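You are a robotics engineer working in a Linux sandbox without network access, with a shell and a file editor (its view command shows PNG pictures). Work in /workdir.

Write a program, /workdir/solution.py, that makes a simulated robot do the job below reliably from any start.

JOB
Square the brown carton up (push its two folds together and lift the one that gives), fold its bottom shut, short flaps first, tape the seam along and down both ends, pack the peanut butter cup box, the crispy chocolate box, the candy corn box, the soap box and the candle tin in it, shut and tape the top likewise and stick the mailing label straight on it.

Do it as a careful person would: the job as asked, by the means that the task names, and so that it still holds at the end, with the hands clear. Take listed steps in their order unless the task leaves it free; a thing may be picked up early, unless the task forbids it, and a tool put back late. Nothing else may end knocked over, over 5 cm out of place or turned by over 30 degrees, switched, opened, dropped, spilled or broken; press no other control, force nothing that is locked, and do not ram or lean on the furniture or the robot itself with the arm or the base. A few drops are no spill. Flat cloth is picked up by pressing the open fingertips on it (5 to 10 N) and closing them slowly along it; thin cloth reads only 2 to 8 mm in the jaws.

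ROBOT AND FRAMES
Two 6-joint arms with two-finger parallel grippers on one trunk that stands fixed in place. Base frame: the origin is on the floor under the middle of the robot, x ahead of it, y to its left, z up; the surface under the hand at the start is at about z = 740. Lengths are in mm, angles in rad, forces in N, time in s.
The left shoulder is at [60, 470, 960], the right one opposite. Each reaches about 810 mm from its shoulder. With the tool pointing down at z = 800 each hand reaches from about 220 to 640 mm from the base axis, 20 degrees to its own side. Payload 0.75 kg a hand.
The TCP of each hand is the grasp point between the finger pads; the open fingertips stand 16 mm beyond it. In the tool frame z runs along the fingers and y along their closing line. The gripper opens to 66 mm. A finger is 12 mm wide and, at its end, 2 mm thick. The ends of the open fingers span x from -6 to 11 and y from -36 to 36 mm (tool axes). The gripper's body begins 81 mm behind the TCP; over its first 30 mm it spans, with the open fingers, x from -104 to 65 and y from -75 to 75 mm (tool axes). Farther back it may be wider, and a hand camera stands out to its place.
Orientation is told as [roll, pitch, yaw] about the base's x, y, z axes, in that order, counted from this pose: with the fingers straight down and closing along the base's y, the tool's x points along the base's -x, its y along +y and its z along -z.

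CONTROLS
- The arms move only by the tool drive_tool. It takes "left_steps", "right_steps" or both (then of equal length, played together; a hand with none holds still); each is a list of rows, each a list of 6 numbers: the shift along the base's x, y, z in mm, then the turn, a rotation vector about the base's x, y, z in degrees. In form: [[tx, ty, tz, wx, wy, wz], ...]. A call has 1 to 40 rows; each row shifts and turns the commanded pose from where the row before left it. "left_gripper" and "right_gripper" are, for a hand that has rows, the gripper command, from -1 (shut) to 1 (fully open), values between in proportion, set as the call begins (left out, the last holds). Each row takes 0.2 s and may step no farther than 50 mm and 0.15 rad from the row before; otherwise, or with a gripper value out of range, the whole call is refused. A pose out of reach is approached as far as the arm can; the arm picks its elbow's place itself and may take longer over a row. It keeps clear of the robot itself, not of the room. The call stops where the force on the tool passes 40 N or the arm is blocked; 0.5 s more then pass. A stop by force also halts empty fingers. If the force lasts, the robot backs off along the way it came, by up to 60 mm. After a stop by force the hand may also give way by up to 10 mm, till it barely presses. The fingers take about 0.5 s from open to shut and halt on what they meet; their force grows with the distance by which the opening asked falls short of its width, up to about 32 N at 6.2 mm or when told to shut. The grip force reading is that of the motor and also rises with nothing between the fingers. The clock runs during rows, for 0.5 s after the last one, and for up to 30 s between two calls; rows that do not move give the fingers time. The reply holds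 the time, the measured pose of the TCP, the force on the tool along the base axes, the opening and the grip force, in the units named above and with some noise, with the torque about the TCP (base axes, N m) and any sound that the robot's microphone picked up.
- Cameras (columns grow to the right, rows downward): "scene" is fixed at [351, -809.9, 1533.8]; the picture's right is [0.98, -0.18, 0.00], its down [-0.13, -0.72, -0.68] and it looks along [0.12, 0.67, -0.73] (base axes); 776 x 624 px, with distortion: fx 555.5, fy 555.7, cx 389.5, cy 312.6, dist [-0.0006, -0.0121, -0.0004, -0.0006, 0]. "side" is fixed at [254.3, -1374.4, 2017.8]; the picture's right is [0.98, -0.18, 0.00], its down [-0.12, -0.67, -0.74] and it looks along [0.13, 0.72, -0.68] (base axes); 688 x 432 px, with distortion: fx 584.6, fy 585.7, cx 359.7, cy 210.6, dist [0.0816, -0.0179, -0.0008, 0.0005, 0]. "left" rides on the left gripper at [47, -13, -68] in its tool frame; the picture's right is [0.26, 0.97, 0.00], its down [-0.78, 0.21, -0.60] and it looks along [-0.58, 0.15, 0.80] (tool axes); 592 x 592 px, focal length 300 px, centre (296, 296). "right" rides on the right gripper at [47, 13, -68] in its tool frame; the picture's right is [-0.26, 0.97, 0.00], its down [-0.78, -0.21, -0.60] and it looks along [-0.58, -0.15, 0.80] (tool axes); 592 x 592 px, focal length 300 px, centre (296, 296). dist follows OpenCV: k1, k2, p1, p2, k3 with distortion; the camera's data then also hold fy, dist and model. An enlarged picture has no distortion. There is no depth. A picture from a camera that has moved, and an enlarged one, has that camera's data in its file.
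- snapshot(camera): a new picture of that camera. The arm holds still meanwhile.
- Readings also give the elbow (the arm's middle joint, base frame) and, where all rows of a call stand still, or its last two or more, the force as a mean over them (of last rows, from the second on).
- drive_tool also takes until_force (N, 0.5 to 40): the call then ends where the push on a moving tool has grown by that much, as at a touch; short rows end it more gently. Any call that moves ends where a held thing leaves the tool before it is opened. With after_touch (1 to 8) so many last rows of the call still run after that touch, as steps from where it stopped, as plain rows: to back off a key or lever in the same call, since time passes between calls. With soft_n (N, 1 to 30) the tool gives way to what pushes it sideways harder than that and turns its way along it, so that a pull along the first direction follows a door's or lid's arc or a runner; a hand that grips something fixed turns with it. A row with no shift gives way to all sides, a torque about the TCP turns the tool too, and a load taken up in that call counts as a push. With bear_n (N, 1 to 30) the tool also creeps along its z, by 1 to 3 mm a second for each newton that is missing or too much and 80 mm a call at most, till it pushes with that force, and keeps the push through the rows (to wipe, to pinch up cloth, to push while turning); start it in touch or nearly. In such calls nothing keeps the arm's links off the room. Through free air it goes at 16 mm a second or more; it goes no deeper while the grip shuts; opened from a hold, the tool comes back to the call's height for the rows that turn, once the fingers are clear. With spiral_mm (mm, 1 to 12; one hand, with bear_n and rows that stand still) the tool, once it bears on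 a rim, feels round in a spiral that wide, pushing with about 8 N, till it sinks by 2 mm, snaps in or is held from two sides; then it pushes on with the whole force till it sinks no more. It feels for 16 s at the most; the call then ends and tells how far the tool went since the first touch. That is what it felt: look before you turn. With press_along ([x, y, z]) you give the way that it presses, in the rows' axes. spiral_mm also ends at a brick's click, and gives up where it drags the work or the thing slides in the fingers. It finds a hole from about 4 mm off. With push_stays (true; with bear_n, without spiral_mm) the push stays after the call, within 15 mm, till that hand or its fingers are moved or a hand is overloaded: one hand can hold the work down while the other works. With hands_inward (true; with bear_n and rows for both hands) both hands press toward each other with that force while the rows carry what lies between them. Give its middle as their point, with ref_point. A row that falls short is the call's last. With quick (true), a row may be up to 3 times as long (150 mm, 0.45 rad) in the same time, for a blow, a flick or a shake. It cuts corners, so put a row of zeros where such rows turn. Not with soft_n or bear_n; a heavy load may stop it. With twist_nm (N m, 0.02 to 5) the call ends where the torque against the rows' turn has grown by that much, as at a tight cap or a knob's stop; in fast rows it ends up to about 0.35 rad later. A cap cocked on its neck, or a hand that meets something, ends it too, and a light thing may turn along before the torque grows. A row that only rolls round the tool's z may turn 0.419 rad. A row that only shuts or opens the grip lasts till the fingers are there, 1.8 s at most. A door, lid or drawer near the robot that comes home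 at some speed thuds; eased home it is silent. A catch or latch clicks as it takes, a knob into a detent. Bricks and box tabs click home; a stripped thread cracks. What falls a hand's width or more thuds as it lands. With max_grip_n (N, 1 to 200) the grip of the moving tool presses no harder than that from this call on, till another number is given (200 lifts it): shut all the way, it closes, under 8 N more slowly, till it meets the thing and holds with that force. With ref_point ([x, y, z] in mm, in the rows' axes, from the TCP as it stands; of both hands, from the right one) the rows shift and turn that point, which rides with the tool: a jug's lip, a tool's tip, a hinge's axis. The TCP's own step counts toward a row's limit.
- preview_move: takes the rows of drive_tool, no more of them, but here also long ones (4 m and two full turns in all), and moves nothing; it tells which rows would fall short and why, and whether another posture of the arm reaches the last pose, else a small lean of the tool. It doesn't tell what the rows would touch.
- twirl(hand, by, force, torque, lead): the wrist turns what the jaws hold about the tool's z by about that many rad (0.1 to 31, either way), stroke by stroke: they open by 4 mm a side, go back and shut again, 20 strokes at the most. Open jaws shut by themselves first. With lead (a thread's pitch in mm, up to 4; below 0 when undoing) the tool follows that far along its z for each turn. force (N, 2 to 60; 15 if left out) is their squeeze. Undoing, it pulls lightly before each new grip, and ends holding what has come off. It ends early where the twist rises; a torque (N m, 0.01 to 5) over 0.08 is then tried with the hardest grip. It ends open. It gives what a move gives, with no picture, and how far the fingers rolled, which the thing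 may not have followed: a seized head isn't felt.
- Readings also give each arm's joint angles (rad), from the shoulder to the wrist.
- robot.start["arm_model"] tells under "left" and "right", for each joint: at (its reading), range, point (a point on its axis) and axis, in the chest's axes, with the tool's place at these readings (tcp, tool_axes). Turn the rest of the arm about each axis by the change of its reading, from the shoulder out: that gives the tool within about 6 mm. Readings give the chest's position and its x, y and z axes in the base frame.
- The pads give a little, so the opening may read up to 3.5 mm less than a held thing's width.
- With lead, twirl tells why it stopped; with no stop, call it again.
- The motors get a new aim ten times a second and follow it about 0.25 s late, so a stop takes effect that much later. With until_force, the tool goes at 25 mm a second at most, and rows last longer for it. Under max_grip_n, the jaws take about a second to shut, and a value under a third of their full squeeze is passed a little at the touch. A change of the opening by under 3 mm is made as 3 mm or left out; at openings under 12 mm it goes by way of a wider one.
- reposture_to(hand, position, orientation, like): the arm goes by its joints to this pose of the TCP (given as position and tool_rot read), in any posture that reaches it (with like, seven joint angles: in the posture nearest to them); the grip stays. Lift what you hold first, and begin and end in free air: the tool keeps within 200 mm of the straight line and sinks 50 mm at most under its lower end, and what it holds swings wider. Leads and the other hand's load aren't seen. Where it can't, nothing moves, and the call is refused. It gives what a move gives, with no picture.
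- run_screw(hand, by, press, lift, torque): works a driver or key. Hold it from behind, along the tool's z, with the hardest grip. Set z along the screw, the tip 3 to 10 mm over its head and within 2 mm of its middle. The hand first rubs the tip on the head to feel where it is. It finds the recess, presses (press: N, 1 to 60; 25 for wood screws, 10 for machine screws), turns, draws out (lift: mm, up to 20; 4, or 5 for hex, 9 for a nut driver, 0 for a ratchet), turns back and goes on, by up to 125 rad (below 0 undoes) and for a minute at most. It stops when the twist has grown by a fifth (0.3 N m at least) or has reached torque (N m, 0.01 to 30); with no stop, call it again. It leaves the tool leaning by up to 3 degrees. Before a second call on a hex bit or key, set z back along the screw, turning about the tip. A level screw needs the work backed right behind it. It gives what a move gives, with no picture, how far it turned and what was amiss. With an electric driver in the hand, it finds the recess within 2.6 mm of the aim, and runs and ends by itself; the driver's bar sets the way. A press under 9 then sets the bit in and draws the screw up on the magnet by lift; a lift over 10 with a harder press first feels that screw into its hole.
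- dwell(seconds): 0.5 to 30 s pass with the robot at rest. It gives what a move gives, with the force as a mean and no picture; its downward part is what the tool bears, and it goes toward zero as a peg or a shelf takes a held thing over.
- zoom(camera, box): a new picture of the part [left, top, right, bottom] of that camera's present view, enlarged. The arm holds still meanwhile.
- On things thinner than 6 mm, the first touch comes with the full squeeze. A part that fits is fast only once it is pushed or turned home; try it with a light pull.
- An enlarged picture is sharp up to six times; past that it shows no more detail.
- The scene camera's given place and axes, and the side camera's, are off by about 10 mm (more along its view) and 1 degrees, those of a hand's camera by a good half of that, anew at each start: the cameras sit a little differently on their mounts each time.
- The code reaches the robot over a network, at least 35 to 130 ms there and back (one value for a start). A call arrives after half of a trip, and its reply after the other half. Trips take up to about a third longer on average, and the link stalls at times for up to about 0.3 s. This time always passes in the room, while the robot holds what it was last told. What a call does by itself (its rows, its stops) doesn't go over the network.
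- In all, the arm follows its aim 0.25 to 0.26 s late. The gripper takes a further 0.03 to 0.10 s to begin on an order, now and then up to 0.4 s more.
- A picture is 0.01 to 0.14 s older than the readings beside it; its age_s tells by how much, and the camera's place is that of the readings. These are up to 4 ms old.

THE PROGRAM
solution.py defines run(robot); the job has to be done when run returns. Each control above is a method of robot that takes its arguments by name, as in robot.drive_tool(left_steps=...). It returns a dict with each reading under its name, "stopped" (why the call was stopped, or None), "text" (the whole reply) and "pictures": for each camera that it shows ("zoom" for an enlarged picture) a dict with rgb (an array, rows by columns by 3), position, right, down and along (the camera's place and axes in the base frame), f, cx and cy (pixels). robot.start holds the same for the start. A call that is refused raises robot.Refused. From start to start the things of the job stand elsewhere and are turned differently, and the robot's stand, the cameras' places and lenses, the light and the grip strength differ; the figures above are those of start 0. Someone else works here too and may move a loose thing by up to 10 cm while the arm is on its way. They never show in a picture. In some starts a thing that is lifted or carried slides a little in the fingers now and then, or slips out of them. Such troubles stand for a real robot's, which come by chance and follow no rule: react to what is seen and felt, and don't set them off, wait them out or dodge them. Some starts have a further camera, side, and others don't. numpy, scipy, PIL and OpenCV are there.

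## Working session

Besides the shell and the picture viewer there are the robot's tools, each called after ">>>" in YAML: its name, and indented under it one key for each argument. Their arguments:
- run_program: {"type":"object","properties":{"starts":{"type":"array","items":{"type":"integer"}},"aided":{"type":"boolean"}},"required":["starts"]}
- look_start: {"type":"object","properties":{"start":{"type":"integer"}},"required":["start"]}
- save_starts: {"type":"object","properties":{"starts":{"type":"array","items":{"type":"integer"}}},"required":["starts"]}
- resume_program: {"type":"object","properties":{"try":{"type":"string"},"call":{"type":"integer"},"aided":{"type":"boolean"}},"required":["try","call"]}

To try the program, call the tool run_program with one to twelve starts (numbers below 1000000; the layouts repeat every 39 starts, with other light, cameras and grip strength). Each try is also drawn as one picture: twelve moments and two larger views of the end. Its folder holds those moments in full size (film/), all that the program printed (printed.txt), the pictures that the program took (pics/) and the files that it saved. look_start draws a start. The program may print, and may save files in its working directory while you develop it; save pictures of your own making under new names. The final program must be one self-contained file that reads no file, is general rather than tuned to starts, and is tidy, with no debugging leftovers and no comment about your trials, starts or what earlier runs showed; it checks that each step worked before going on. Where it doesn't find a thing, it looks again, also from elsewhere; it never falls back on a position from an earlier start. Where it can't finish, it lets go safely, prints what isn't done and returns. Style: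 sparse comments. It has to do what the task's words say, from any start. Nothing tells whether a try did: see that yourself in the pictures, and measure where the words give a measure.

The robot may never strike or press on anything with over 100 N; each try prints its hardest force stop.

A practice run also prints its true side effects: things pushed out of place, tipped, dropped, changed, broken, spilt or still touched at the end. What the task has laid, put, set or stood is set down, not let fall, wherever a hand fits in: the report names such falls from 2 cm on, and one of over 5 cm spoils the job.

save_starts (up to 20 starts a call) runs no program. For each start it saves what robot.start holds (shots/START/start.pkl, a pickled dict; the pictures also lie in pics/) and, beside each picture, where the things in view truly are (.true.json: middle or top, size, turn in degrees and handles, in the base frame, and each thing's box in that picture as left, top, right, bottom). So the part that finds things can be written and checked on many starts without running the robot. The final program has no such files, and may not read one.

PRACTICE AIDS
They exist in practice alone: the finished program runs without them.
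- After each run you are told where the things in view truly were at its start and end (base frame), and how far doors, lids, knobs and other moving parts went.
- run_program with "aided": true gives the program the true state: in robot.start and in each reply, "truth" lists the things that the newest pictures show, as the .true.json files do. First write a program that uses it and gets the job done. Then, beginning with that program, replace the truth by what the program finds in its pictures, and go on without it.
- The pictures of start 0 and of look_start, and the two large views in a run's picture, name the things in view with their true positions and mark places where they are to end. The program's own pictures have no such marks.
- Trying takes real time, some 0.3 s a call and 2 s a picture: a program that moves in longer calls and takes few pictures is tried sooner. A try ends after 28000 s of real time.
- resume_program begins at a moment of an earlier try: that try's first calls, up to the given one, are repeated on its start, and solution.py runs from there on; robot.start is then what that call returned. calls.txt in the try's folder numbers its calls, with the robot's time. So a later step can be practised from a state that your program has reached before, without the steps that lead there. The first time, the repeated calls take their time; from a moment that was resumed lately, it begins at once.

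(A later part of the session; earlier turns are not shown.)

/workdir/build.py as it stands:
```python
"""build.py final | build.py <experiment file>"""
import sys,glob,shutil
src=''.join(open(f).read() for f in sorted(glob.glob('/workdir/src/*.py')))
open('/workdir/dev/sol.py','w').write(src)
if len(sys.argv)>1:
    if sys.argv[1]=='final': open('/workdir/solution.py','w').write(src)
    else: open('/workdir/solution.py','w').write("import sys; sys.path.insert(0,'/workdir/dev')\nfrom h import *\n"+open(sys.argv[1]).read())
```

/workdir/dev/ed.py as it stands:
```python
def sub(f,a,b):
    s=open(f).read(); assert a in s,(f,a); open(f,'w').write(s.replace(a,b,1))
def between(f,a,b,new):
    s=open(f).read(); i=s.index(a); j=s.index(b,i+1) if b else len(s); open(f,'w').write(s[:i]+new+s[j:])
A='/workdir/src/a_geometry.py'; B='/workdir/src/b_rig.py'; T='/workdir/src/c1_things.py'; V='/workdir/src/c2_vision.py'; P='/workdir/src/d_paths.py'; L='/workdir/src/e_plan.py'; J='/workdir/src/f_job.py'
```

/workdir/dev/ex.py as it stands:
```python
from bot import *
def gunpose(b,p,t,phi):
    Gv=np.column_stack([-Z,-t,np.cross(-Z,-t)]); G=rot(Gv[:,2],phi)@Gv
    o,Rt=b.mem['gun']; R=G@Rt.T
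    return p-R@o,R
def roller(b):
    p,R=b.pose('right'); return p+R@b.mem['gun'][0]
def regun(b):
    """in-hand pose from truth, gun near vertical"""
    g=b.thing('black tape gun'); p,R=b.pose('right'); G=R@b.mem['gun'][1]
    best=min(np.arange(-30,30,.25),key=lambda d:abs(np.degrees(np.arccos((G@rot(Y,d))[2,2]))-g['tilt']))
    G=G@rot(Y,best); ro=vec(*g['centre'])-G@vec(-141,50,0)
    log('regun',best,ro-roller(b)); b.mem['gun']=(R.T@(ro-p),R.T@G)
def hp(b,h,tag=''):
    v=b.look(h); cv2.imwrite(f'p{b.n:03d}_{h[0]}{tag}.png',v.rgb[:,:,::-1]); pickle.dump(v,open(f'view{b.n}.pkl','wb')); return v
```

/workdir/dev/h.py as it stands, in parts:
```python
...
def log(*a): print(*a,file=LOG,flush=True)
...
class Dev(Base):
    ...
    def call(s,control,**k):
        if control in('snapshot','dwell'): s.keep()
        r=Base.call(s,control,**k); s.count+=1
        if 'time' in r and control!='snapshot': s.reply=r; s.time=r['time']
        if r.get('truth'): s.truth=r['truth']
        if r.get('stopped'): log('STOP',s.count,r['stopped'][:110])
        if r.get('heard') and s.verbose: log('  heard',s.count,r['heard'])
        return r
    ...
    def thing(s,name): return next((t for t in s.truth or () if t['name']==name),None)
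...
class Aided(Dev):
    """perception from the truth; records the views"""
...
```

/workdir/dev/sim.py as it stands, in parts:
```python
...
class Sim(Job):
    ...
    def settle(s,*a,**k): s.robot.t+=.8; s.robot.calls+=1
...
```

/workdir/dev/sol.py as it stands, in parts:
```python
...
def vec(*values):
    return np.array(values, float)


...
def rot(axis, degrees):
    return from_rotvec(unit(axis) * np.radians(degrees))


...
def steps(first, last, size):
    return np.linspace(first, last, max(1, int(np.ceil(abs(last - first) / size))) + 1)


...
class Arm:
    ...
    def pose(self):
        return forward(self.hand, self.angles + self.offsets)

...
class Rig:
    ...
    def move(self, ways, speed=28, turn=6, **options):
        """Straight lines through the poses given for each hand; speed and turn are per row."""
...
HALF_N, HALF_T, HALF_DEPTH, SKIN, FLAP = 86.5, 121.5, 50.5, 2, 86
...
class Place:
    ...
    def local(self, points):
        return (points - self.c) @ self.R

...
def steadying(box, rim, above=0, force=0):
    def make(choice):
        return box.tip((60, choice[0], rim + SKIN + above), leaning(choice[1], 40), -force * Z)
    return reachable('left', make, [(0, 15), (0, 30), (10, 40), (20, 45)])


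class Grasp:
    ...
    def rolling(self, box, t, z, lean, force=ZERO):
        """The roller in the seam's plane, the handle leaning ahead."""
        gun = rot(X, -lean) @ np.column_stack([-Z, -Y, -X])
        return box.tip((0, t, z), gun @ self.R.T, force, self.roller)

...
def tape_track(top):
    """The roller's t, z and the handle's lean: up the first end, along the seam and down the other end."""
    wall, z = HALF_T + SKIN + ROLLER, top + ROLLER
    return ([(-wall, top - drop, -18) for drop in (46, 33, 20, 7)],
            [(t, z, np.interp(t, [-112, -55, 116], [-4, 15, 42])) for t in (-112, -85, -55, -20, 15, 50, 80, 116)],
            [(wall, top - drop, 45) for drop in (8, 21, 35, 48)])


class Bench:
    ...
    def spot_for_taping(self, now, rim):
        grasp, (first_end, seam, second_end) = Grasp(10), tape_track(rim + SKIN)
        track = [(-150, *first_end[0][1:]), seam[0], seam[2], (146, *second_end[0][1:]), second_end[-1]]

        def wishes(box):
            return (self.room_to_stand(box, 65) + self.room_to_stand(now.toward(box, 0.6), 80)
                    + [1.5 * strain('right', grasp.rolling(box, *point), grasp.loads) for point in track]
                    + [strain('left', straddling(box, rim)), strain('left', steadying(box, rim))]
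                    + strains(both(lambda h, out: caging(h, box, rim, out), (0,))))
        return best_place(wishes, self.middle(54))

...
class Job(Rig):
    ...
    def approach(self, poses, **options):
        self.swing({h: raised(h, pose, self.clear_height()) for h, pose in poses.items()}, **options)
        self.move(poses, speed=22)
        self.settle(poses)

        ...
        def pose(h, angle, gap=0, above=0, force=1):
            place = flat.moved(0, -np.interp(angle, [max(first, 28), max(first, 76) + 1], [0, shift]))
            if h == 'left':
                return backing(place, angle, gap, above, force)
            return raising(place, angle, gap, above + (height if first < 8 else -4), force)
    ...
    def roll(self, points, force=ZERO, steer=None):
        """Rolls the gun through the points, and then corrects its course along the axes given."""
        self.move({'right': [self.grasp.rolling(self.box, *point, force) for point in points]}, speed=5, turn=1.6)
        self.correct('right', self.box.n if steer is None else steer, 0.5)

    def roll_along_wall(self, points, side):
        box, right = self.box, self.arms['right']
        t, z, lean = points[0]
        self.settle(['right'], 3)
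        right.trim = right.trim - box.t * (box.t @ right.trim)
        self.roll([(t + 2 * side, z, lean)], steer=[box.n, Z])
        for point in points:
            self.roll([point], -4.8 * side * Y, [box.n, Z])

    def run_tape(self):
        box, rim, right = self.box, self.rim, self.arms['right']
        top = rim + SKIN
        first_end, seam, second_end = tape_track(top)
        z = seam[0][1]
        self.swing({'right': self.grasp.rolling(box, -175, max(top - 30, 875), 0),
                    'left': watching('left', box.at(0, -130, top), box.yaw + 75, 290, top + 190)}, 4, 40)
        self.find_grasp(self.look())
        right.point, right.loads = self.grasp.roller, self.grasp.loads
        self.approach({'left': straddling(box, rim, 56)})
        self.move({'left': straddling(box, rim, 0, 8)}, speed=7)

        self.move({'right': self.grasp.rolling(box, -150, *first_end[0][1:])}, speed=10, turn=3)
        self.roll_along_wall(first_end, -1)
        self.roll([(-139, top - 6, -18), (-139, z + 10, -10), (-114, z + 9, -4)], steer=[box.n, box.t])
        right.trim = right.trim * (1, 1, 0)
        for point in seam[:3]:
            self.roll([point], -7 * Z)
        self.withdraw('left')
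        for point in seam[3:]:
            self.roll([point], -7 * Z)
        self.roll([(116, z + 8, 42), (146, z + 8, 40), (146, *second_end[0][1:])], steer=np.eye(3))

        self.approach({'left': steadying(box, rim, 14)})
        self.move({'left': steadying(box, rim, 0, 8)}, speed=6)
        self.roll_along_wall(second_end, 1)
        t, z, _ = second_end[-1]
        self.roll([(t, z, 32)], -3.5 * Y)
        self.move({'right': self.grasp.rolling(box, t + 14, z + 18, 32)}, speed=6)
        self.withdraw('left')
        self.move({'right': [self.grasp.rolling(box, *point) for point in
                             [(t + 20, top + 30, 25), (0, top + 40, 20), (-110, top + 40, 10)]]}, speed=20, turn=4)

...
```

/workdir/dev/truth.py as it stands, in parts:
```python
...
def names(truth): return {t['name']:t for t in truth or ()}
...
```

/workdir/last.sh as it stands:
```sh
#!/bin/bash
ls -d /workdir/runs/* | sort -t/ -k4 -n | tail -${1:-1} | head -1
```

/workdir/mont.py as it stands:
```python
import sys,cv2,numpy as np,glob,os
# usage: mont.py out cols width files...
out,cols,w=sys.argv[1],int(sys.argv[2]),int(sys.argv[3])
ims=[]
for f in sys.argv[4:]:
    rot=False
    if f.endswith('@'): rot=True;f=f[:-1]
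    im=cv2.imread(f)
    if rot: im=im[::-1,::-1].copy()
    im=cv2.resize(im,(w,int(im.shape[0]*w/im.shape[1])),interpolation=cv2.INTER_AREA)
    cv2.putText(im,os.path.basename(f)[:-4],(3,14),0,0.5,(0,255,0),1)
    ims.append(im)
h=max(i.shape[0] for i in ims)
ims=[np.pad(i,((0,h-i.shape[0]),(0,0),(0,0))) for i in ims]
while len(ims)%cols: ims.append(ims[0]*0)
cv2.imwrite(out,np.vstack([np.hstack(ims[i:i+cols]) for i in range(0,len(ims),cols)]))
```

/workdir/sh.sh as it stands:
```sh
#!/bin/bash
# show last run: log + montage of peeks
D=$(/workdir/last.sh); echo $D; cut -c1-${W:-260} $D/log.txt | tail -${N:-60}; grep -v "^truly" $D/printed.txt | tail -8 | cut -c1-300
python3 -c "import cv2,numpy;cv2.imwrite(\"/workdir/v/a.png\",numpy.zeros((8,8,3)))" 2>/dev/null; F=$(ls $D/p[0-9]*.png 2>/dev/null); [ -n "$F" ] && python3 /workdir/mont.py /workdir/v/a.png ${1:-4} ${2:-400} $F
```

```bash
cd /workdir
python3 - <<'E'
import sys; sys.path.insert(0,'dev')
from ed import *
between(J,"    def roll_along_wall(","    def run_tape(",'''    def roll_along_wall(self, points, side):
        t, z, lean = points[0]
        self.roll([(t + 3 * side, z, lean)], steer=[self.box.n, Z])
        for point in points:
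            self.roll([point], -5.3 * side * Y, [self.box.n, Z] if side < 0 else None)

    def face_wall(self, point):
        right, t = self.arms['right'], self.box.t
        self.move({'right': self.grasp.rolling(self.box, *point)}, speed=10, turn=3)
        self.settle(['right'], 3)

''')
sub(J,"""        self.move({'right': self.grasp.rolling(box, -150, *first_end[0][1:])}, speed=10, turn=3)
""","""        self.face_wall((-148, *first_end[0][1:]))
""")
sub(J,"""        self.roll([(116, z + 8, 42), (146, z + 8, 40), (146, *second_end[0][1:])], steer=np.eye(3))
""","""        self.roll([(116, z + 8, 42), (143, z + 8, 42)])
        self.face_wall((144, *second_end[0][1:]))
""")
sub(J,"""        self.roll_along_wall(second_end, 1)
        t, z, _ = second_end[-1]
        self.roll([(t, z, 32)], -3.5 * Y)
        self.move({'right': self.grasp.rolling(box, t + 14, z + 18, 32)}, speed=6)
""","""        self.roll_along_wall(second_end[:1], 1)
        t, z, lean = second_end[0]
        self.roll([(t + 4, z, lean)])
        self.roll_along_wall(second_end[1:], 1)
        z = second_end[-1][1]
        self.roll([(t, z, 37)], -5 * Y)
        self.move({'right': self.grasp.rolling(box, t + 12, z + 18, 35)}, speed=6)
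""")
sub(J,"""        right, t = self.arms['right'], self.box.t
        self.move({'right': self.grasp.rolling(self.box, *point)}""","""        self.move({'right': self.grasp.rolling(self.box, *point)}""")
sub(L,"[(wall, top - drop, 45) for drop in (8, 21, 35, 48)]","[(wall, top - drop, 51) for drop in (9, 21, 35, 50)]")
sub(L,"for drop in (46, 33, 20, 7)]","for drop in (50, 35, 20, 6)]")
sub(L,"(-150, *first_end[0][1:]), seam[0], seam[2], (146,","(-148, *first_end[0][1:]), seam[0], seam[2], (144,")
E
python3 build.py; python3 dev/sim.py 16 0 6 28 35 34 -v | grep -v "square_up\|tip_up\|bring\|locate\|pick"
cat > exp/full.py <<'E'
def run(robot):
    b=Aided(robot,'082_start16',91); b.verbose=True
    b.steps(5,14)
E
python3 build.py exp/full.py
```

```text
16 t=864 calls=376 pics=75 cpu=6 (439.0, -10.0) turned 0.0 slide(422.0, -2.0) -0.8 up(385.0, 0.0) 0.0 twist(402.3, -44.8) 55.4 twist(385.0, 0.0) 0.0 tip_o(425.0, 18.3) 0.0 up(370.3, 18.3) 2.1 twist(405.9, -43.9) 54.4
0 t=877 calls=386 pics=76 cpu=7 (444.6, -60.7) turned -16.0 slide(489.1, -60.5) 0.0 up(403.2, -2.0) -4.4 twist(448.6, -86.5) 48.8 twist(403.2, -2.0) -4.4 tip_o(425.0, 45.5) 0.0 up(390.2, 45.5) -6.0 twist(451.5, -85.2) 48.0
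6 t=898 calls=395 pics=77 cpu=8 (478.6, -47.9) turned -3.0 slide(505.7, -8.3) 11.5 up(441.9, 2.6) -5.3 twist(453.2, -91.2) 48.2 twist(441.9, 2.6) -5.3 tip_o(491.4, 67.9) 1.2 up(428.6, 88.4) -8.0 twist(457.8, -91.0) 47.1
28 t=868 calls=375 pics=75 cpu=7 (371.6, 130.6) turned -7.0 slide(465.6, 143.9) 3.7 up(382.8, 31.9) 2.0 twist(322.8, 31.8) 66.5 twist(382.8, 31.9) 2.0 tip_o(425.6, 35.5) 0.2 up(381.9, 31.9) 2.0 twist(323.5, 32.5) 67.1
35 t=868 calls=375 pics=75 cpu=6 (489.0, 90.0) turned 0.0 slide(425.0, 90.0) 0.0 up(393.9, 0.4) -0.0 twist(388.0, -11.0) 58.4 twist(393.9, 0.4) -0.0 tip_o(425.0, 37.4) 0.0 up(389.3, 37.4) 0.2 twist(389.5, -15.0) 58.5
34 t=870 calls=375 pics=75 cpu=6 (398.6, 73.3) turned 24.0 slide(422.2, 112.7) 1.2 up(385.0, 0.0) 0.0 twist(338.2, 4.6) 63.7 twist(385.0, 0.0) 0.0 tip_o(425.0, 18.3) 0.0 up(370.3, 18.3) 2.1 twist(342.2, 0.4) 62.5
face_wall@1043:bot r M 1 28:151
face_wall@1043:upr r M 1 28:153
pack@1144:upr l hits card 1 34:-0.404
roll_along_wall@1038:upr r M 1 28:152
roll_along_wall@1040:bot r reach 2 28:596 35:593
roll_along_wall@1040:upr r M 1 28:151
run_tape@1060:bot r reach 2 28:597 35:595
run_tape@1077:bot g hits other hand 2 6:-6.09 0:-6.09
run_tape@1077:upr g hits other hand 1 6:-6.09
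run_tape@1078:bot g hits other hand 2 6:-7.42 0:-7.42
run_tape@1078:upr g hits other hand 1 6:-7.42
run_tape@1078:upr g hits platform 1 28:0.563
run_tape@1080:upr g hits platform 1 28:2.4
take_gun@1003:bot r hits carton 1 35:2.22
take_gun@1005:bot r hits carton 1 35:0.886
take_gun@1018:bot r hits carton 1 35:0.886
withdraw@833:upr g hits platform 1 28:0.563
withdraw@834:upr g hits platform 1 28:0.563
```

>>> resume_program:
  try: "082_start16"
  call: 91
  aided: true

```text
start 16: the program ran to its end; ended at 683 s after 261 calls; force stops 1, the hardest at 49 N; side effects: parcel back top is still touched; parcel front top is still touched; picture: runs/093_start16/film.png
truly, at the start (base frame, mm): brown carton middle [439.0, 75.0, 742.0], turned -90.0 degrees; peanut butter cup box middle [611.0, 437.0, 760.0], turned -6.0 degrees; brown carton inside top [394.0, 75.0, 828.0], turned -90.0 degrees; crispy chocolate box middle [601.0, 345.0, 759.0], turned -4.0 degrees; candy corn box middle [477.0, 452.0, 761.0], turned -9.0 degrees; soap box middle [472.0, 359.0, 761.0], turned -6.0 degrees; candle tin middle [384.0, 408.0, 764.0], turned -96.0 degrees; mailing label middle [464.0, -469.0, 821.0], turned -90.0 degrees; brown carton back bottom flap middle [345.0, -95.0, 752.0], turned to 0.0 degrees (shut 90.0, open 0.0); brown carton front bottom flap middle [345.0, 75.0, 742.0], turned to 0.0 degrees (shut 90.0, open 0.0); brown carton left bottom flap middle [349.0, 110.0, 749.0], turned to 0.0 degrees (shut 90.0, open 0.0); brown carton back wall middle [439.0, -95.0, 752.0], turned to 178.0 degrees (shut 90.0, open 0.0); brown carton right bottom flap middle [349.0, -130.0, 745.0], turned to -0.0 degrees (shut 90.0, open 0.0);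 brown carton left wall middle [439.0, 110.0, 749.0], turned to 2.0 degrees (shut 90.0, open 0.0); brown carton right wall middle [439.0, -130.0, 745.0], turned to 2.0 degrees (shut 90.0, open 0.0); brown carton back top flap middle [533.0, -95.0, 752.0], turned to 0.0 degrees (shut 90.0, open 0.0)
truly, at the end (base frame, mm): brown carton middle [482.0, 66.0, 792.0], turned -63.0 degrees; peanut butter cup box middle [359.0, 32.0, 761.0], turned -63.0 degrees; crispy chocolate box middle [422.0, 77.0, 760.0], turned -63.0 degrees; candy corn box middle [420.0, 77.0, 788.0], turned -62.0 degrees; soap box middle [345.0, 63.0, 792.0], turned -62.0 degrees; candle tin middle [380.0, 5.0, 791.0], turned -147.0 degrees; mailing label middle [464.0, -469.0, 821.0], turned -90.0 degrees; brown carton back top flap middle [334.0, -17.0, 886.0], turned to 4.5 degrees (shut 90.0, open 0.0); brown carton front top flap middle [482.0, 66.0, 886.0], turned to 0.9 degrees (shut 90.0, open 0.0); brown carton back wall middle [331.0, -19.0, 793.0], turned to 92.2 degrees (shut 90.0, open 0.0); brown carton left top flap middle [369.0, 99.0, 861.0], turned to 59.7 degrees (shut 90.0, open 0.0); brown carton right top flap middle [442.0, -47.0, 837.0], turned to 92.4 degrees (shut 90.0, open 0.0); brown carton back bottom flap middle [369.0, 1.0, 742.0], turned to 90.0 degrees (shut 90.0, open 0.0); brown carton left wall middle [350.0, 132.0, 792.0], turned to 87.8 degrees (shut 90.0, open 0.0); brown carton left bottom flap middle [372.0, 94.0, 745.0], turned to 89.7 degrees (shut 90.0, open 0.0); brown carton front bottom flap middle [444.0, 46.0, 742.0], turned to 90.0 degrees (shut 90.0, open 0.0)
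truly, parts that move: brown carton back bottom flap turns from 90 (shut) to 0 (open) degrees: 0 at the start, 0 to 90.4 on the way, 90 at the end; brown carton front bottom flap turns from 90 (shut) to 0 (open) degrees: 0 at the start, 0 to 90.4 on the way, 90 at the end; brown carton left bottom flap turns from 90 (shut) to 0 (open) degrees: 0 at the start, 0 to 95.1 on the way, 89.7 at the end; brown carton back wall turns from 90 (shut) to 0 (open) degrees: 178 at the start, 91.6 to 178 on the way, 92.2 at the end; brown carton right bottom flap turns from 90 (shut) to 0 (open) degrees: -0 at the start, -0 to 93.9 on the way, 90 at the end; brown carton left wall turns from 90 (shut) to 0 (open) degrees: 2 at the start, 2 to 88.4 on the way, 87.8 at the end; brown carton right wall turns from 90 (shut) to 0 (open) degrees: 2 at the start, 2 to 88.4 on the way, 87.8 at the end; brown carton back top flap turns from 90 (shut) to 0 (open) degrees: 0 at the start, 0 to 5.7 on the way, 4.5 at the end
```

```bash
cd /workdir; N=90 W=200 ./sh.sh 3 600
```

```text
/workdir/runs/093_start16
--- 5 step_twist call 91 t=189.1
[101] t=207.9 bottom up (402.0, -46.0) turned 54.0 d[-1.1  2.3] -1.1 wall 87.7 z 876.0 tilt 90 sL=95 sR=94 lR=53 lL=53
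--- 6 tape call 102 t=207.9
  grasp [ 2.6  4.1 -2.4] [ 0.   1.1  0.  -0.   1.3 -0.   0.2 -0.1] 21.8
  heard 123 rip
  heard 124 rip
  heard 125 rip
  heard 127 rip
  heard 128 rip
  heard 129 rip
  heard 132 rip, rip
  heard 133 rip, rip
  heard 134 rip
  heard 135 rip, rip
  heard 136 rip, rip
  heard 138 rip
  heard 147 rip
  heard 150 snap
[168] t=353.9 bottom up (406.0, -36.5) turned 55.9 d[10.   2.4] 1.9 wall 87.8 z 876.0 tilt 90 sL=95 sR=94 lR=90 lL=90
  heard ripripripripripriprip, riprip, ripriprip, riprip, ripripripsnap
--- 7 step_turn_over call 169 t=353.9
[180] t=374.3 bottom up (381.0, -1.5) turned 5.6 d[-4.  -1.5] 5.6 wall 87.8 z 876.0 tilt 90 sL=95 sR=94 lR=90 lL=90
[190] t=402.3 on its side (425.0, 15.0) turned -0.5 d[ 0.  -3.3] -0.5 wall 87.8 z 828.0 tilt 180 
--- 8 step_stand call 191 t=402.3
[203] t=432.4 upright (367.5, 18.0) turned 0.7 d[-2.8 -0.2] -1.4 wall 87.8 z 792.0 tilt 90 sL=0 sR=0 lL=1 lR=1
--- 9 step_pack call 204 t=432.4
[228] t=471.0 upright (367.5, 18.0) turned 0.7 d[0. 0.] 0.0 wall 87.8 z 792.0 tilt 90 sL=0 sR=0 lL=1 lR=1
[253] t=508.6 upright (365.0, 18.0) turned 0.9 d[-2.5  0. ] 0.2 wall 87.8 z 792.0 tilt 90 sL=0 sR=0 lL=1 lR=1
[276] t=541.9 upright (365.0, 18.0) turned 0.9 d[0. 0.] 0.0 wall 87.8 z 792.0 tilt 90 sL=0 sR=0 lL=1 lR=1
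[298] t=577.5 upright (365.0, 18.0) turned 0.9 d[0. 0.] 0.0 wall 87.8 z 792.0 tilt 90 sL=0 sR=0 lL=1 lR=1
[324] t=614.4 upright (365.0, 18.0) turned 0.9 d[0. 0.] 0.0 wall 87.8 z 792.0 tilt 90 sL=0 sR=0 lL=1 lR=1
--- 10 step_top_short call 325 t=614.4
[337] t=652.6 upright (365.0, 18.0) turned 0.9 d[0. 0.] 0.0 wall 87.8 z 792.0 tilt 90 sL=58 sR=93 lL=1 lR=1
--- 11 fold_long_flaps_over_contents call 338 t=652.6
STOP 351 stopped in row 6 (left hand): the force on the tool passed its limit at 49 N (the readings are from after the 
TROUBLE stopped in row 6 (left hand): the force on the tool passed its limit at 49 N (the readings are from after the stop); the commanded pose is now the measured one
[351]  t=683.2 | l [432.   46.5 908.4] e[-0. -0. -0.] r0.0 F[-2.4  3.2  8. ] o0.0 | r [318.1   4.3 867.6] e[-0. -0. -0.] r0.0 F[-1.4  2.7 -1.9] o0.0
      C [482.0, 66.0, 792.0] y-63.0 t90, back B=90, back T=4, back wall=92, front B=90, front T=1, left B=90, left T=60, left wall=88, right T=92
```

View /workdir/v/a.png

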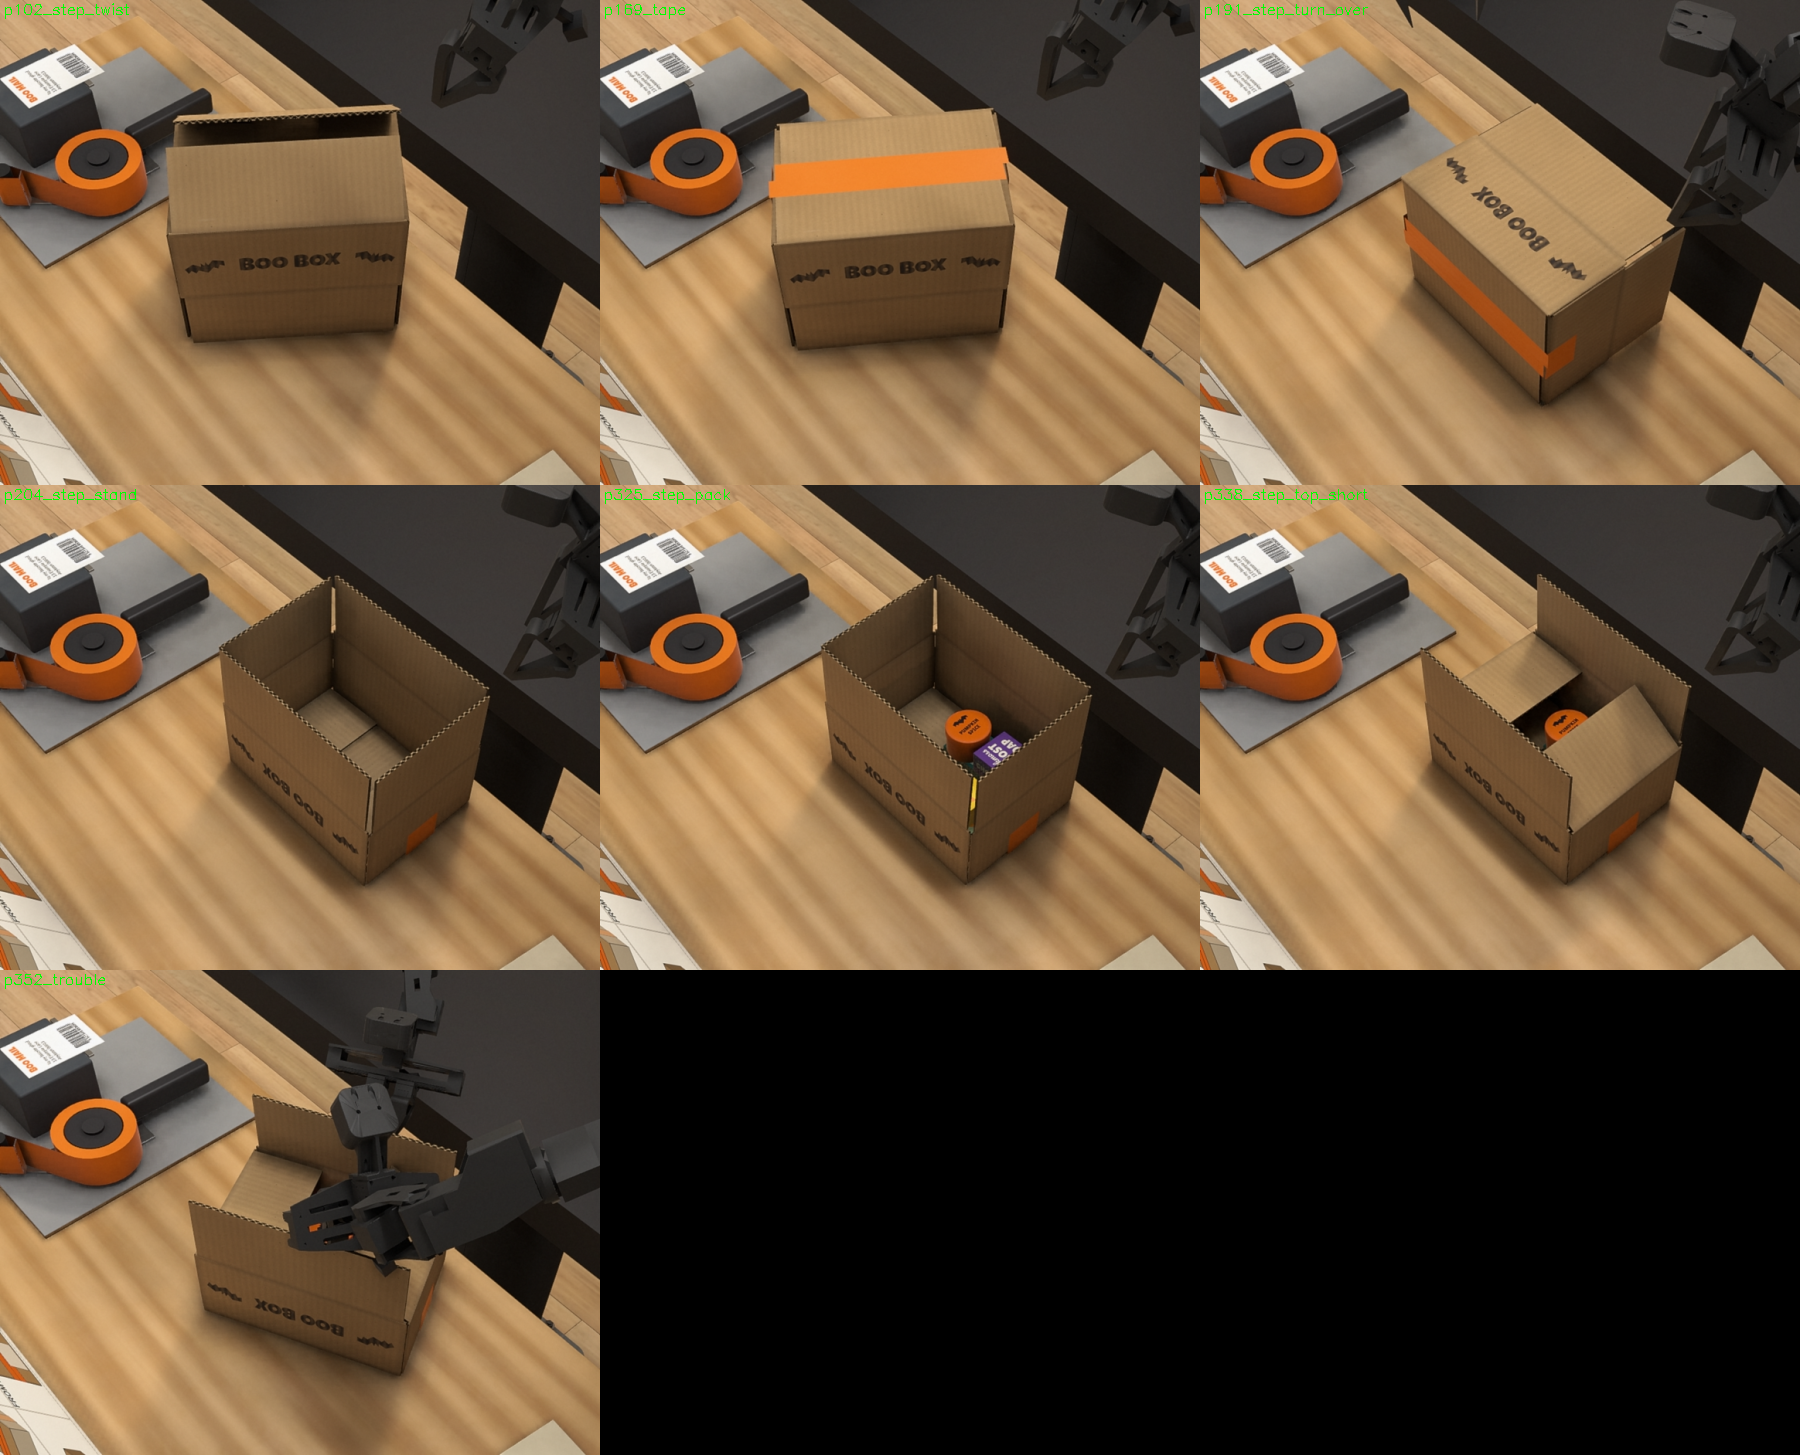

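```bash
cd /workdir; sed -n 136,156p runs/093_start16/calls.txt | tr '\n' ';'; sed -n 338,352p runs/093_start16/calls.txt | tr '\n' ';'
cat >> dev/h.py <<'E'
    def gun_state(b,tag=''):
        A=b.arms['right']; box=b.box
        G=box.R.T@A.pose.R@b.grasp.R; b.call('snapshot',camera='scene'); g=b.thing('black tape gun'); T=names(b.truth)
        if not g: return log(' ',tag,b.count,box.local(A.tip),'gun unseen')
        c=box.local(vec(*g['centre'])); h=box.local(vec(*g['handles'][0])); d=(h-c)[1:]; lean=np.degrees(np.arctan2(d[0],d[1])-np.arctan2(17,94))
        M=rot(X,-lean)@np.column_stack([-Z,-Y,-X]); roller=c-M@vec(-141,50,0)
        w=T.get(C+' left wall'); 
        log(' ',tag,b.count,box.local(A.tip),'lean %.1f'%np.degrees(np.arctan2(-G[1,0],-G[2,0])),'true',roller,'%.1f'%lean,'wall',w and box.local(vec(*w['centre'])),A.opening)
E
cat > exp/e1.py <<'E'
def run(robot):
    b=Aided(robot,'093_start16',136); b.verbose=True; box=b.box; rim=b.rim; top=rim+SKIN
    roll=b.roll
    def r(*a,**k): roll(*a,**k); b.gun_state(str(np.array(a[0][-1])))
    Aided.roll=lambda s,*a,**k:r(*a,**k)
    first_end, seam, second_end = tape_track(top); z=seam[0][1]
    self=b
    self.roll([(116, z + 8, 42), (143, z + 8, 42)])
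    self.face_wall((144, *second_end[0][1:])); b.gun_state()
    self.approach({'left': steadying(box, rim, 14)})
    self.move({'left': steadying(box, rim, 0, 8)}, speed=6)
    self.roll_along_wall(second_end[:1], 1)
    t, z, lean = second_end[0]
    self.roll([(t + 4, z, lean)])
    self.roll_along_wall(second_end[1:], 1)
    z = second_end[-1][1]
    self.roll([(t, z, 37)], -5 * Y)
E
python3 build.py exp/e1.py
```

```text
136 284.2 s drive_tool;137 286.6 s drive_tool;138 288.4 s drive_tool;139 289.3 s drive_tool;140 294.1 s drive_tool;141 295.4 s drive_tool;142 296.8 s drive_tool;143 297.9 s drive_tool;144 299.1 s drive_tool;145 300.6 s drive_tool;146 301.9 s drive_tool;147 303.1 s drive_tool;148 304.4 s drive_tool;149 305.6 s drive_tool;150 308.3 s drive_tool;151 310.0 s drive_tool;152 311.4 s drive_tool;153 316.7 s drive_tool;154 321.5 s drive_tool;155 330.4 s drive_tool;156 333.7 s drive_tool;338 653.0 s zoom;339 658.6 s drive_tool;340 660.0 s drive_tool;341 662.3 s drive_tool;342 664.7 s drive_tool;343 666.4 s drive_tool;344 667.6 s drive_tool;345 675.3 s drive_tool;346 676.5 s drive_tool;347 677.4 s drive_tool;348 678.2 s drive_tool;349 679.1 s drive_tool;350 681.6 s drive_tool;351 683.2 s drive_tool;352 683.4 s zoom;
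```

>>> resume_program:
  try: "093_start16"
  call: 136
  aided: true

```text
start 16: the program ran to its end; ended at 312 s after 27 calls; force stops 0; side effects: parcel gun is still touched; parcel back bottom is still touched; picture: runs/094_start16/film.png
truly, at the start (base frame, mm): brown carton middle [439.0, 75.0, 742.0], turned -90.0 degrees; peanut butter cup box middle [611.0, 437.0, 760.0], turned -6.0 degrees; brown carton inside top [394.0, 75.0, 828.0], turned -90.0 degrees; crispy chocolate box middle [601.0, 345.0, 759.0], turned -4.0 degrees; candy corn box middle [477.0, 452.0, 761.0], turned -9.0 degrees; soap box middle [472.0, 359.0, 761.0], turned -6.0 degrees; candle tin middle [384.0, 408.0, 764.0], turned -96.0 degrees; mailing label middle [464.0, -469.0, 821.0], turned -90.0 degrees; brown carton back bottom flap middle [345.0, -95.0, 752.0], turned to 0.0 degrees (shut 90.0, open 0.0); brown carton front bottom flap middle [345.0, 75.0, 742.0], turned to 0.0 degrees (shut 90.0, open 0.0); brown carton left bottom flap middle [349.0, 110.0, 749.0], turned to 0.0 degrees (shut 90.0, open 0.0); brown carton back wall middle [439.0, -95.0, 752.0], turned to 178.0 degrees (shut 90.0, open 0.0); brown carton right bottom flap middle [349.0, -130.0, 745.0], turned to -0.0 degrees (shut 90.0, open 0.0); brown carton left wall middle [439.0, 110.0, 749.0], turned to 2.0 degrees (shut 90.0, open 0.0); brown carton right wall middle [439.0, -130.0, 745.0], turned to 2.0 degrees (shut 90.0, open 0.0); brown carton back top flap middle [533.0, -95.0, 752.0], turned to 0.0 degrees (shut 90.0, open 0.0)
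truly, at the end (base frame, mm): brown carton middle [349.0, -117.0, 876.0], turned -35.0 degrees; peanut butter cup box middle [611.0, 437.0, 760.0], turned -6.0 degrees; brown carton inside top [400.0, -47.0, 921.0], turned -35.0 degrees; crispy chocolate box middle [601.0, 345.0, 759.0], turned -4.0 degrees; candy corn box middle [477.0, 452.0, 761.0], turned -9.0 degrees; soap box middle [472.0, 359.0, 761.0], turned -6.0 degrees; candle tin middle [384.0, 408.0, 764.0], turned -96.0 degrees; mailing label middle [464.0, -469.0, 821.0], turned -90.0 degrees; brown carton back bottom flap middle [430.0, -15.0, 927.0], turned to 90.3 degrees (shut 90.0, open 0.0); brown carton back wall middle [455.0, 20.0, 876.0], turned to 92.2 degrees (shut 90.0, open 0.0); black tape gun middle [257.0, 57.0, 1020.0], turned -39.0 degrees; brown carton left bottom flap middle [337.0, -4.0, 919.0], turned to 94.9 degrees (shut 90.0, open 0.0); brown carton right bottom flap middle [467.0, -93.0, 920.0], turned to 93.8 degrees (shut 90.0, open 0.0); brown carton front bottom flap middle [374.0, -82.0, 927.0], turned to 90.3 degrees (shut 90.0, open 0.0); brown carton left wall middle [303.0, 22.0, 876.0], turned to 87.8 degrees (shut 90.0, open 0.0); brown carton right wall middle [502.0, -119.0, 876.0], turned to 87.8 degrees (shut 90.0, open 0.0)
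truly, parts that move: brown carton back bottom flap turns from 90 (shut) to 0 (open) degrees: 0 at the start, 0 to 90.4 on the way, 90.3 at the end; brown carton front bottom flap turns from 90 (shut) to 0 (open) degrees: 0 at the start, 0 to 90.4 on the way, 90.3 at the end; brown carton left bottom flap turns from 90 (shut) to 0 (open) degrees: 0 at the start, 0 to 95.1 on the way, 94.9 at the end; brown carton back wall turns from 90 (shut) to 0 (open) degrees: 178 at the start, 91.6 to 178 on the way, 92.2 at the end; brown carton right bottom flap turns from 90 (shut) to 0 (open) degrees: -0 at the start, -0 to 93.9 on the way, 93.8 at the end; brown carton left wall turns from 90 (shut) to 0 (open) degrees: 2 at the start, 2 to 88.4 on the way, 87.8 at the end; brown carton right wall turns from 90 (shut) to 0 (open) degrees: 2 at the start, 2 to 88.4 on the way, 87.8 at the end; brown carton back top flap turns from 90 (shut) to 0 (open) degrees: 0 at the start, 0 to 0 on the way, 0 at the end
```

```bash
cd /workdir; N=90 W=200 ./sh.sh 3 600
```

```text
/workdir/runs/094_start16
  [143.  949.5  42. ] 138 [  2.3 140.1 948.9] lean 42.7 true [  3.1 137.1 947.7] 42.9 wall [  0.8 123.  876. ] 21.8
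   141 [ -1.  144.7 918.9] lean 52.1 true [  1.5 141.5 918.2] 52.3 wall [ -1.6 121.2 876. ] 21.8
  [139. 920.  51.] 149 [ -1.4 142.3 913.6] lean 50.9 true [  0.  138.9 912.8] 51.3 wall [ -1.6 121.2 876. ] 21.8
  heard 150 rip
  [136. 920.  51.] 151 [  2.7 133.1 921.4] lean 51.0 true [  3.7 134.7 916.3] 49.4 wall [ -3.2 120.1 876. ] 22.0
  [140. 920.  51.] 153 [ -1.6 138.2 924.8] lean 52.2 true [  0.  140.8 919.6] 50.4 wall [ -3.2 120.1 876. ] 22.0
  [139. 908.  51.] 155 [  1.6 141.2 910. ] lean 51.7 true [  0.8 142.  905.3] 50.2 wall [ -3.2 120.1 876. ] 22.0
  [136. 908.  51.] 157 [  0.8 133.7 910.8] lean 52.6 true [ -0.1 134.7 906.3] 50.9 wall [ -3.2 120.1 876. ] 22.0
  heard 158 rip
  [136. 894.  51.] 159 [  2.7 133.4 902.6] lean 53.1 true [  0.1 134.9 897. ] 51.5 wall [ -3.2 120.1 876. ] 22.2
  heard 160 rip
  [136. 879.  51.] 161 [  0.6 132.8 887.2] lean 53.1 true [ -2.1 134.7 882.9] 51.4 wall [ -3.2 120.1 876. ] 22.2
  heard 162 snap
  [136. 879.  37.] 163 [ -1.3 131.7 881.2] lean 38.1 true [ -2.  137.3 876. ] 35.2 wall [ -3.2 120.1 876. ] 22.2
```

```bash
cd /workdir; ls runs/047_start16 | head -30; cat runs/047_start16/solution.py 2>/dev/null | head -50; grep -n "def long_arc3" -A14 dev/steps.py; cat runs/047_start16/log.txt | cut -c1-220 | head -30; ls runs/093_start16/film
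```

```text
calls.txt
film
film.png
log.txt
p422_B.png
p426_90.png
p434_90.png
p438_free.png
pics
printed.txt
solution.py
st
import sys; sys.path.insert(0,'/workdir/dev')
from steps import *
def run(robot):
    b=Bot(robot,'045_start16',414); b.watch=['black tape gun','C']
    c=vec(398,-13,0); psi=61.7; n,t=axes(psi); hz=843
    RB=aim(-t*np.sin(rad(62))-Z*np.cos(rad(62)),x=-Z)
    def B(a,f=0,out=0,side=0):
        A=rad(a); m=-t*np.cos(A)-Z*np.sin(A)
        return tip(c+66*n+t*(121.5-46*np.sin(A))+Z*(839+46*np.cos(A))-m*(4+out),RB,m*f-side*n)
    R=long_arc3('right',c,psi,hz,[0],out=20)[0]
    b.go(**{h:(b.cmd[h][0]+Z*25+SIDE[h]*n*40,b.cmd[h][1]) for h in HANDS})
    b.swing(left=(B(55)[0]+t*110+Z*70,RB),right=(R[0]-n*10+Z*60,R[1]),left_gripper=.55,right_gripper=1)
    b.go(left=B(55,out=25),right=R); b.settle(*HANDS); b.status('pre')
    b.follow(left=[B(55),B(70,1),B(85,2),B(98,2.5)],speed=8,track=[n]); b.status('B'); b.peek('B',at=(400,0,850),r=250)
    A=np.arange(0,46,7.5)
    b.follow(right=long_arc3('right',c,psi,hz,A),left=[B(98,2.5,side=min(2,a/5)) for a in A],track=dict(right=[t],left=BLIND)); b.status('45'); b.tr()
    A=np.arange(52.5,91,7.5)
    b.follow(right=long_arc3('right',c,psi,hz,A),left=[B(98,2.5,side=2*np.cos(rad(a))) for a in A],track=dict(right=[t],left=BLIND)); b.status('90'); b.peek('90',at=(400,0,850),r=250)
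    L=long_arc3('left',c,psi,hz,[0],out=20)[0]
    b.follow(left=[B(80),(B(80)[0]+t*100+Z*40,RB),(B(80)[0]+t*100+Z*70+n*90,RB)],track=BLIND); b.status('away'); b.tr()
    b.swing(left=(L[0]+n*25+Z*30,L[1]),left_gripper=1); b.go(left=L); b.settle('left')
    A=np.arange(0,46,7.5)
    b.follow(left=long_arc3('left',c,psi,hz,A),right=[long_arc3('right',c,psi,hz,[90],side=min(2,a/5))[0] for a in A],track=dict(left=[t],right=BLIND)); b.status('45'); b.tr()
    A=np.arange(52.5,91,7.5)
    b.follow(left=long_arc3('left',c,psi,hz,A),right=[long_arc3('right',c,psi,hz,[90],side=2*np.cos(rad(a)))[0] for a in A],track=dict(left=[t],right=BLIND)); b.status('90'); b.peek('90',at=(400,0,850),r=250)
    b.wait(10)
    b.follow(**{h:long_arc3(h,c,psi,hz,[80,70,60,50,40],press=-2) for h in HANDS},track=BLIND)
    b.go(**{h:(b.cmd[h][0]+Z*50+SIDE[h]*n*30,b.cmd[h][1]) for h in HANDS}); b.peek('free',at=(400,0,850),r=250); b.wait(.5)
149:def long_arc3(h,c,psi,hz,angles,press=0,along=30,out=0,side=0):
150-    n,t=axes(psi); s=SIDE[h]; P=[]
151-    for a in angles:
152-        A=rad(a); tau=rad(np.interp(a,[0,90],[32,25])); m=-s*n*np.cos(A)-Z*np.sin(A); r=np.interp(a,[0,90],[68,54])
153-        R=aim(-s*n*np.sin(tau)-Z*np.cos(tau),x=t); k=np.sign(R[:,1]@(-s*n))
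154-        p=vec(c[0],c[1],hz+r*np.cos(A))+s*n*(86.5-r*np.sin(A))-(2+out)*m+along*t
155-        P.append(tip(p,R,m*(np.interp(a,[0,8,90],[0,2.5,3])+press)+side*n,at=vec(4,34*k,16)))
156-    return P
[414] resumed t=769.5 | l [378.4  95.5 946.7] e[-2.8 -0.1  0.6] r2.2 F[ 2.9 -2.3 -1.3] o52.8 | r [ 378.8 -100.3  950.8] e[-0.6 -1.   0.3] r1.8 F[ 0.2  0.8 -1.8] o53.2
[420] pre t=783.4 | l [341.4  93.  890.9] e[0.6 0.2 1.7] r0.4 F[-0.2  0.2 -2.8] o52.8 | r [ 306.9 -120.8  892. ] e[ 0.4 -1.1 -1. ] r0.3 F[-2.1 -2.   0.6] o66.0
[421] B t=786.0 | l [363.6  82.4 836.3] e[ 0.7  1.5 -0.2] r1.3 F[-0.5  1.7  6.1] o52.8 | r [ 307.6 -120.1  892.1] e[ 1.1 -0.4 -0.9] r0.3 F[-1.4 -2.2  0.8] o66.0
      C [360.0, -91.0, 792.0] y152.0 t90, back B=90, back T=-0, back wall=92, front T=1, left B=96, left T=90, right B=90, right T=101, right wall=88
[423] 45 t=788.4 | l [361.3  78.6 837.1] e[-1.6 -2.3  0.5] r0.5 F[0.5 3.9 0.8] o50.5 | r [339.  -62.4 875.9] e[2.8 2.1 4.5] r1.1 F[-2.7 -5.2  5.9] o66.0
      C [360.0, -91.0, 792.0] y152.0 t90, back B=90, back T=-0, back wall=92, front T=42, left B=96, left T=90, right B=90, right T=100, right wall=88
[425] 90 t=790.4 | l [362.6  79.7 838.5] e[-0.3 -1.2  1.9] r1.0 F[ 0.3 -0.5  0.3] o50.0 | r [343.7 -51.8 834.9] e[2.1 2.7 4.2] r1.1 F[-0.5  0.7  7.4] o66.0
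      C [360.0, -91.0, 792.0] y152.0 t90, back B=90, back T=-0, back wall=92, front T=83, left B=96, left T=90, right B=90, right T=98, right wall=88
[427] away t=793.2 | l [316.1 205.7 927.7] e[-0.1 -2.5  6.8] r0.7 F[ 0.4 -3.2 -1.8] o50.0 | r [343.7 -52.  834.3] e[2.1 2.5 3.7] r1.0 F[ 0.1 -0.3  7.6] o66.0
      C [360.0, -91.0, 792.0] y152.0 t90, back B=90, back T=-0, back wall=92, front T=84, left B=96, left T=90, right B=90, right T=89, right wall=88
[431] 45 t=804.2 | l [414.8  71.7 873.7] e[7.8 4.7 2.3] r2.0 F[-0.1  7.3  6.1] o65.8 | r [340.3 -55.3 828.5] e[-1.3 -0.8 -2.1] r0.4 F[1.5 0.5 6.1] o66.0
      C [358.0, -94.0, 792.0] y151.0 t90, back B=90, back T=36, back wall=92, front T=90, left B=96, left T=90, right B=90, right T=90, right wall=88
[433] 90 t=806.2 | l [401.   58.6 831.8] e[-0.6  1.7  1.2] r1.0 F[ 4.4 -3.3  6.8] o66.0 | r [341.6 -54.8 829.9] e[ 0.  -0.3 -0.8] r0.5 F[-0.1 -0.4  4.5] o66.0
      C [358.0, -94.0, 792.0] y151.0 t90, back B=90, back T=89, back wall=92, front T=90, left B=96, left T=90, right B=90, right T=90, right wall=88
      C [358.0, -94.0, 792.0] y151.0 t90, back B=90, back T=53, back wall=92, front T=53, left T=90, left wall=88, right B=90, right T=89, right wall=88
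00_189s.png
01_215s.png
02_241s.png
03_273s.png
04_304s.png
05_339s.png
06_402s.png
07_447s.png
08_496s.png
09_551s.png
10_614s.png
11_683s.png
```

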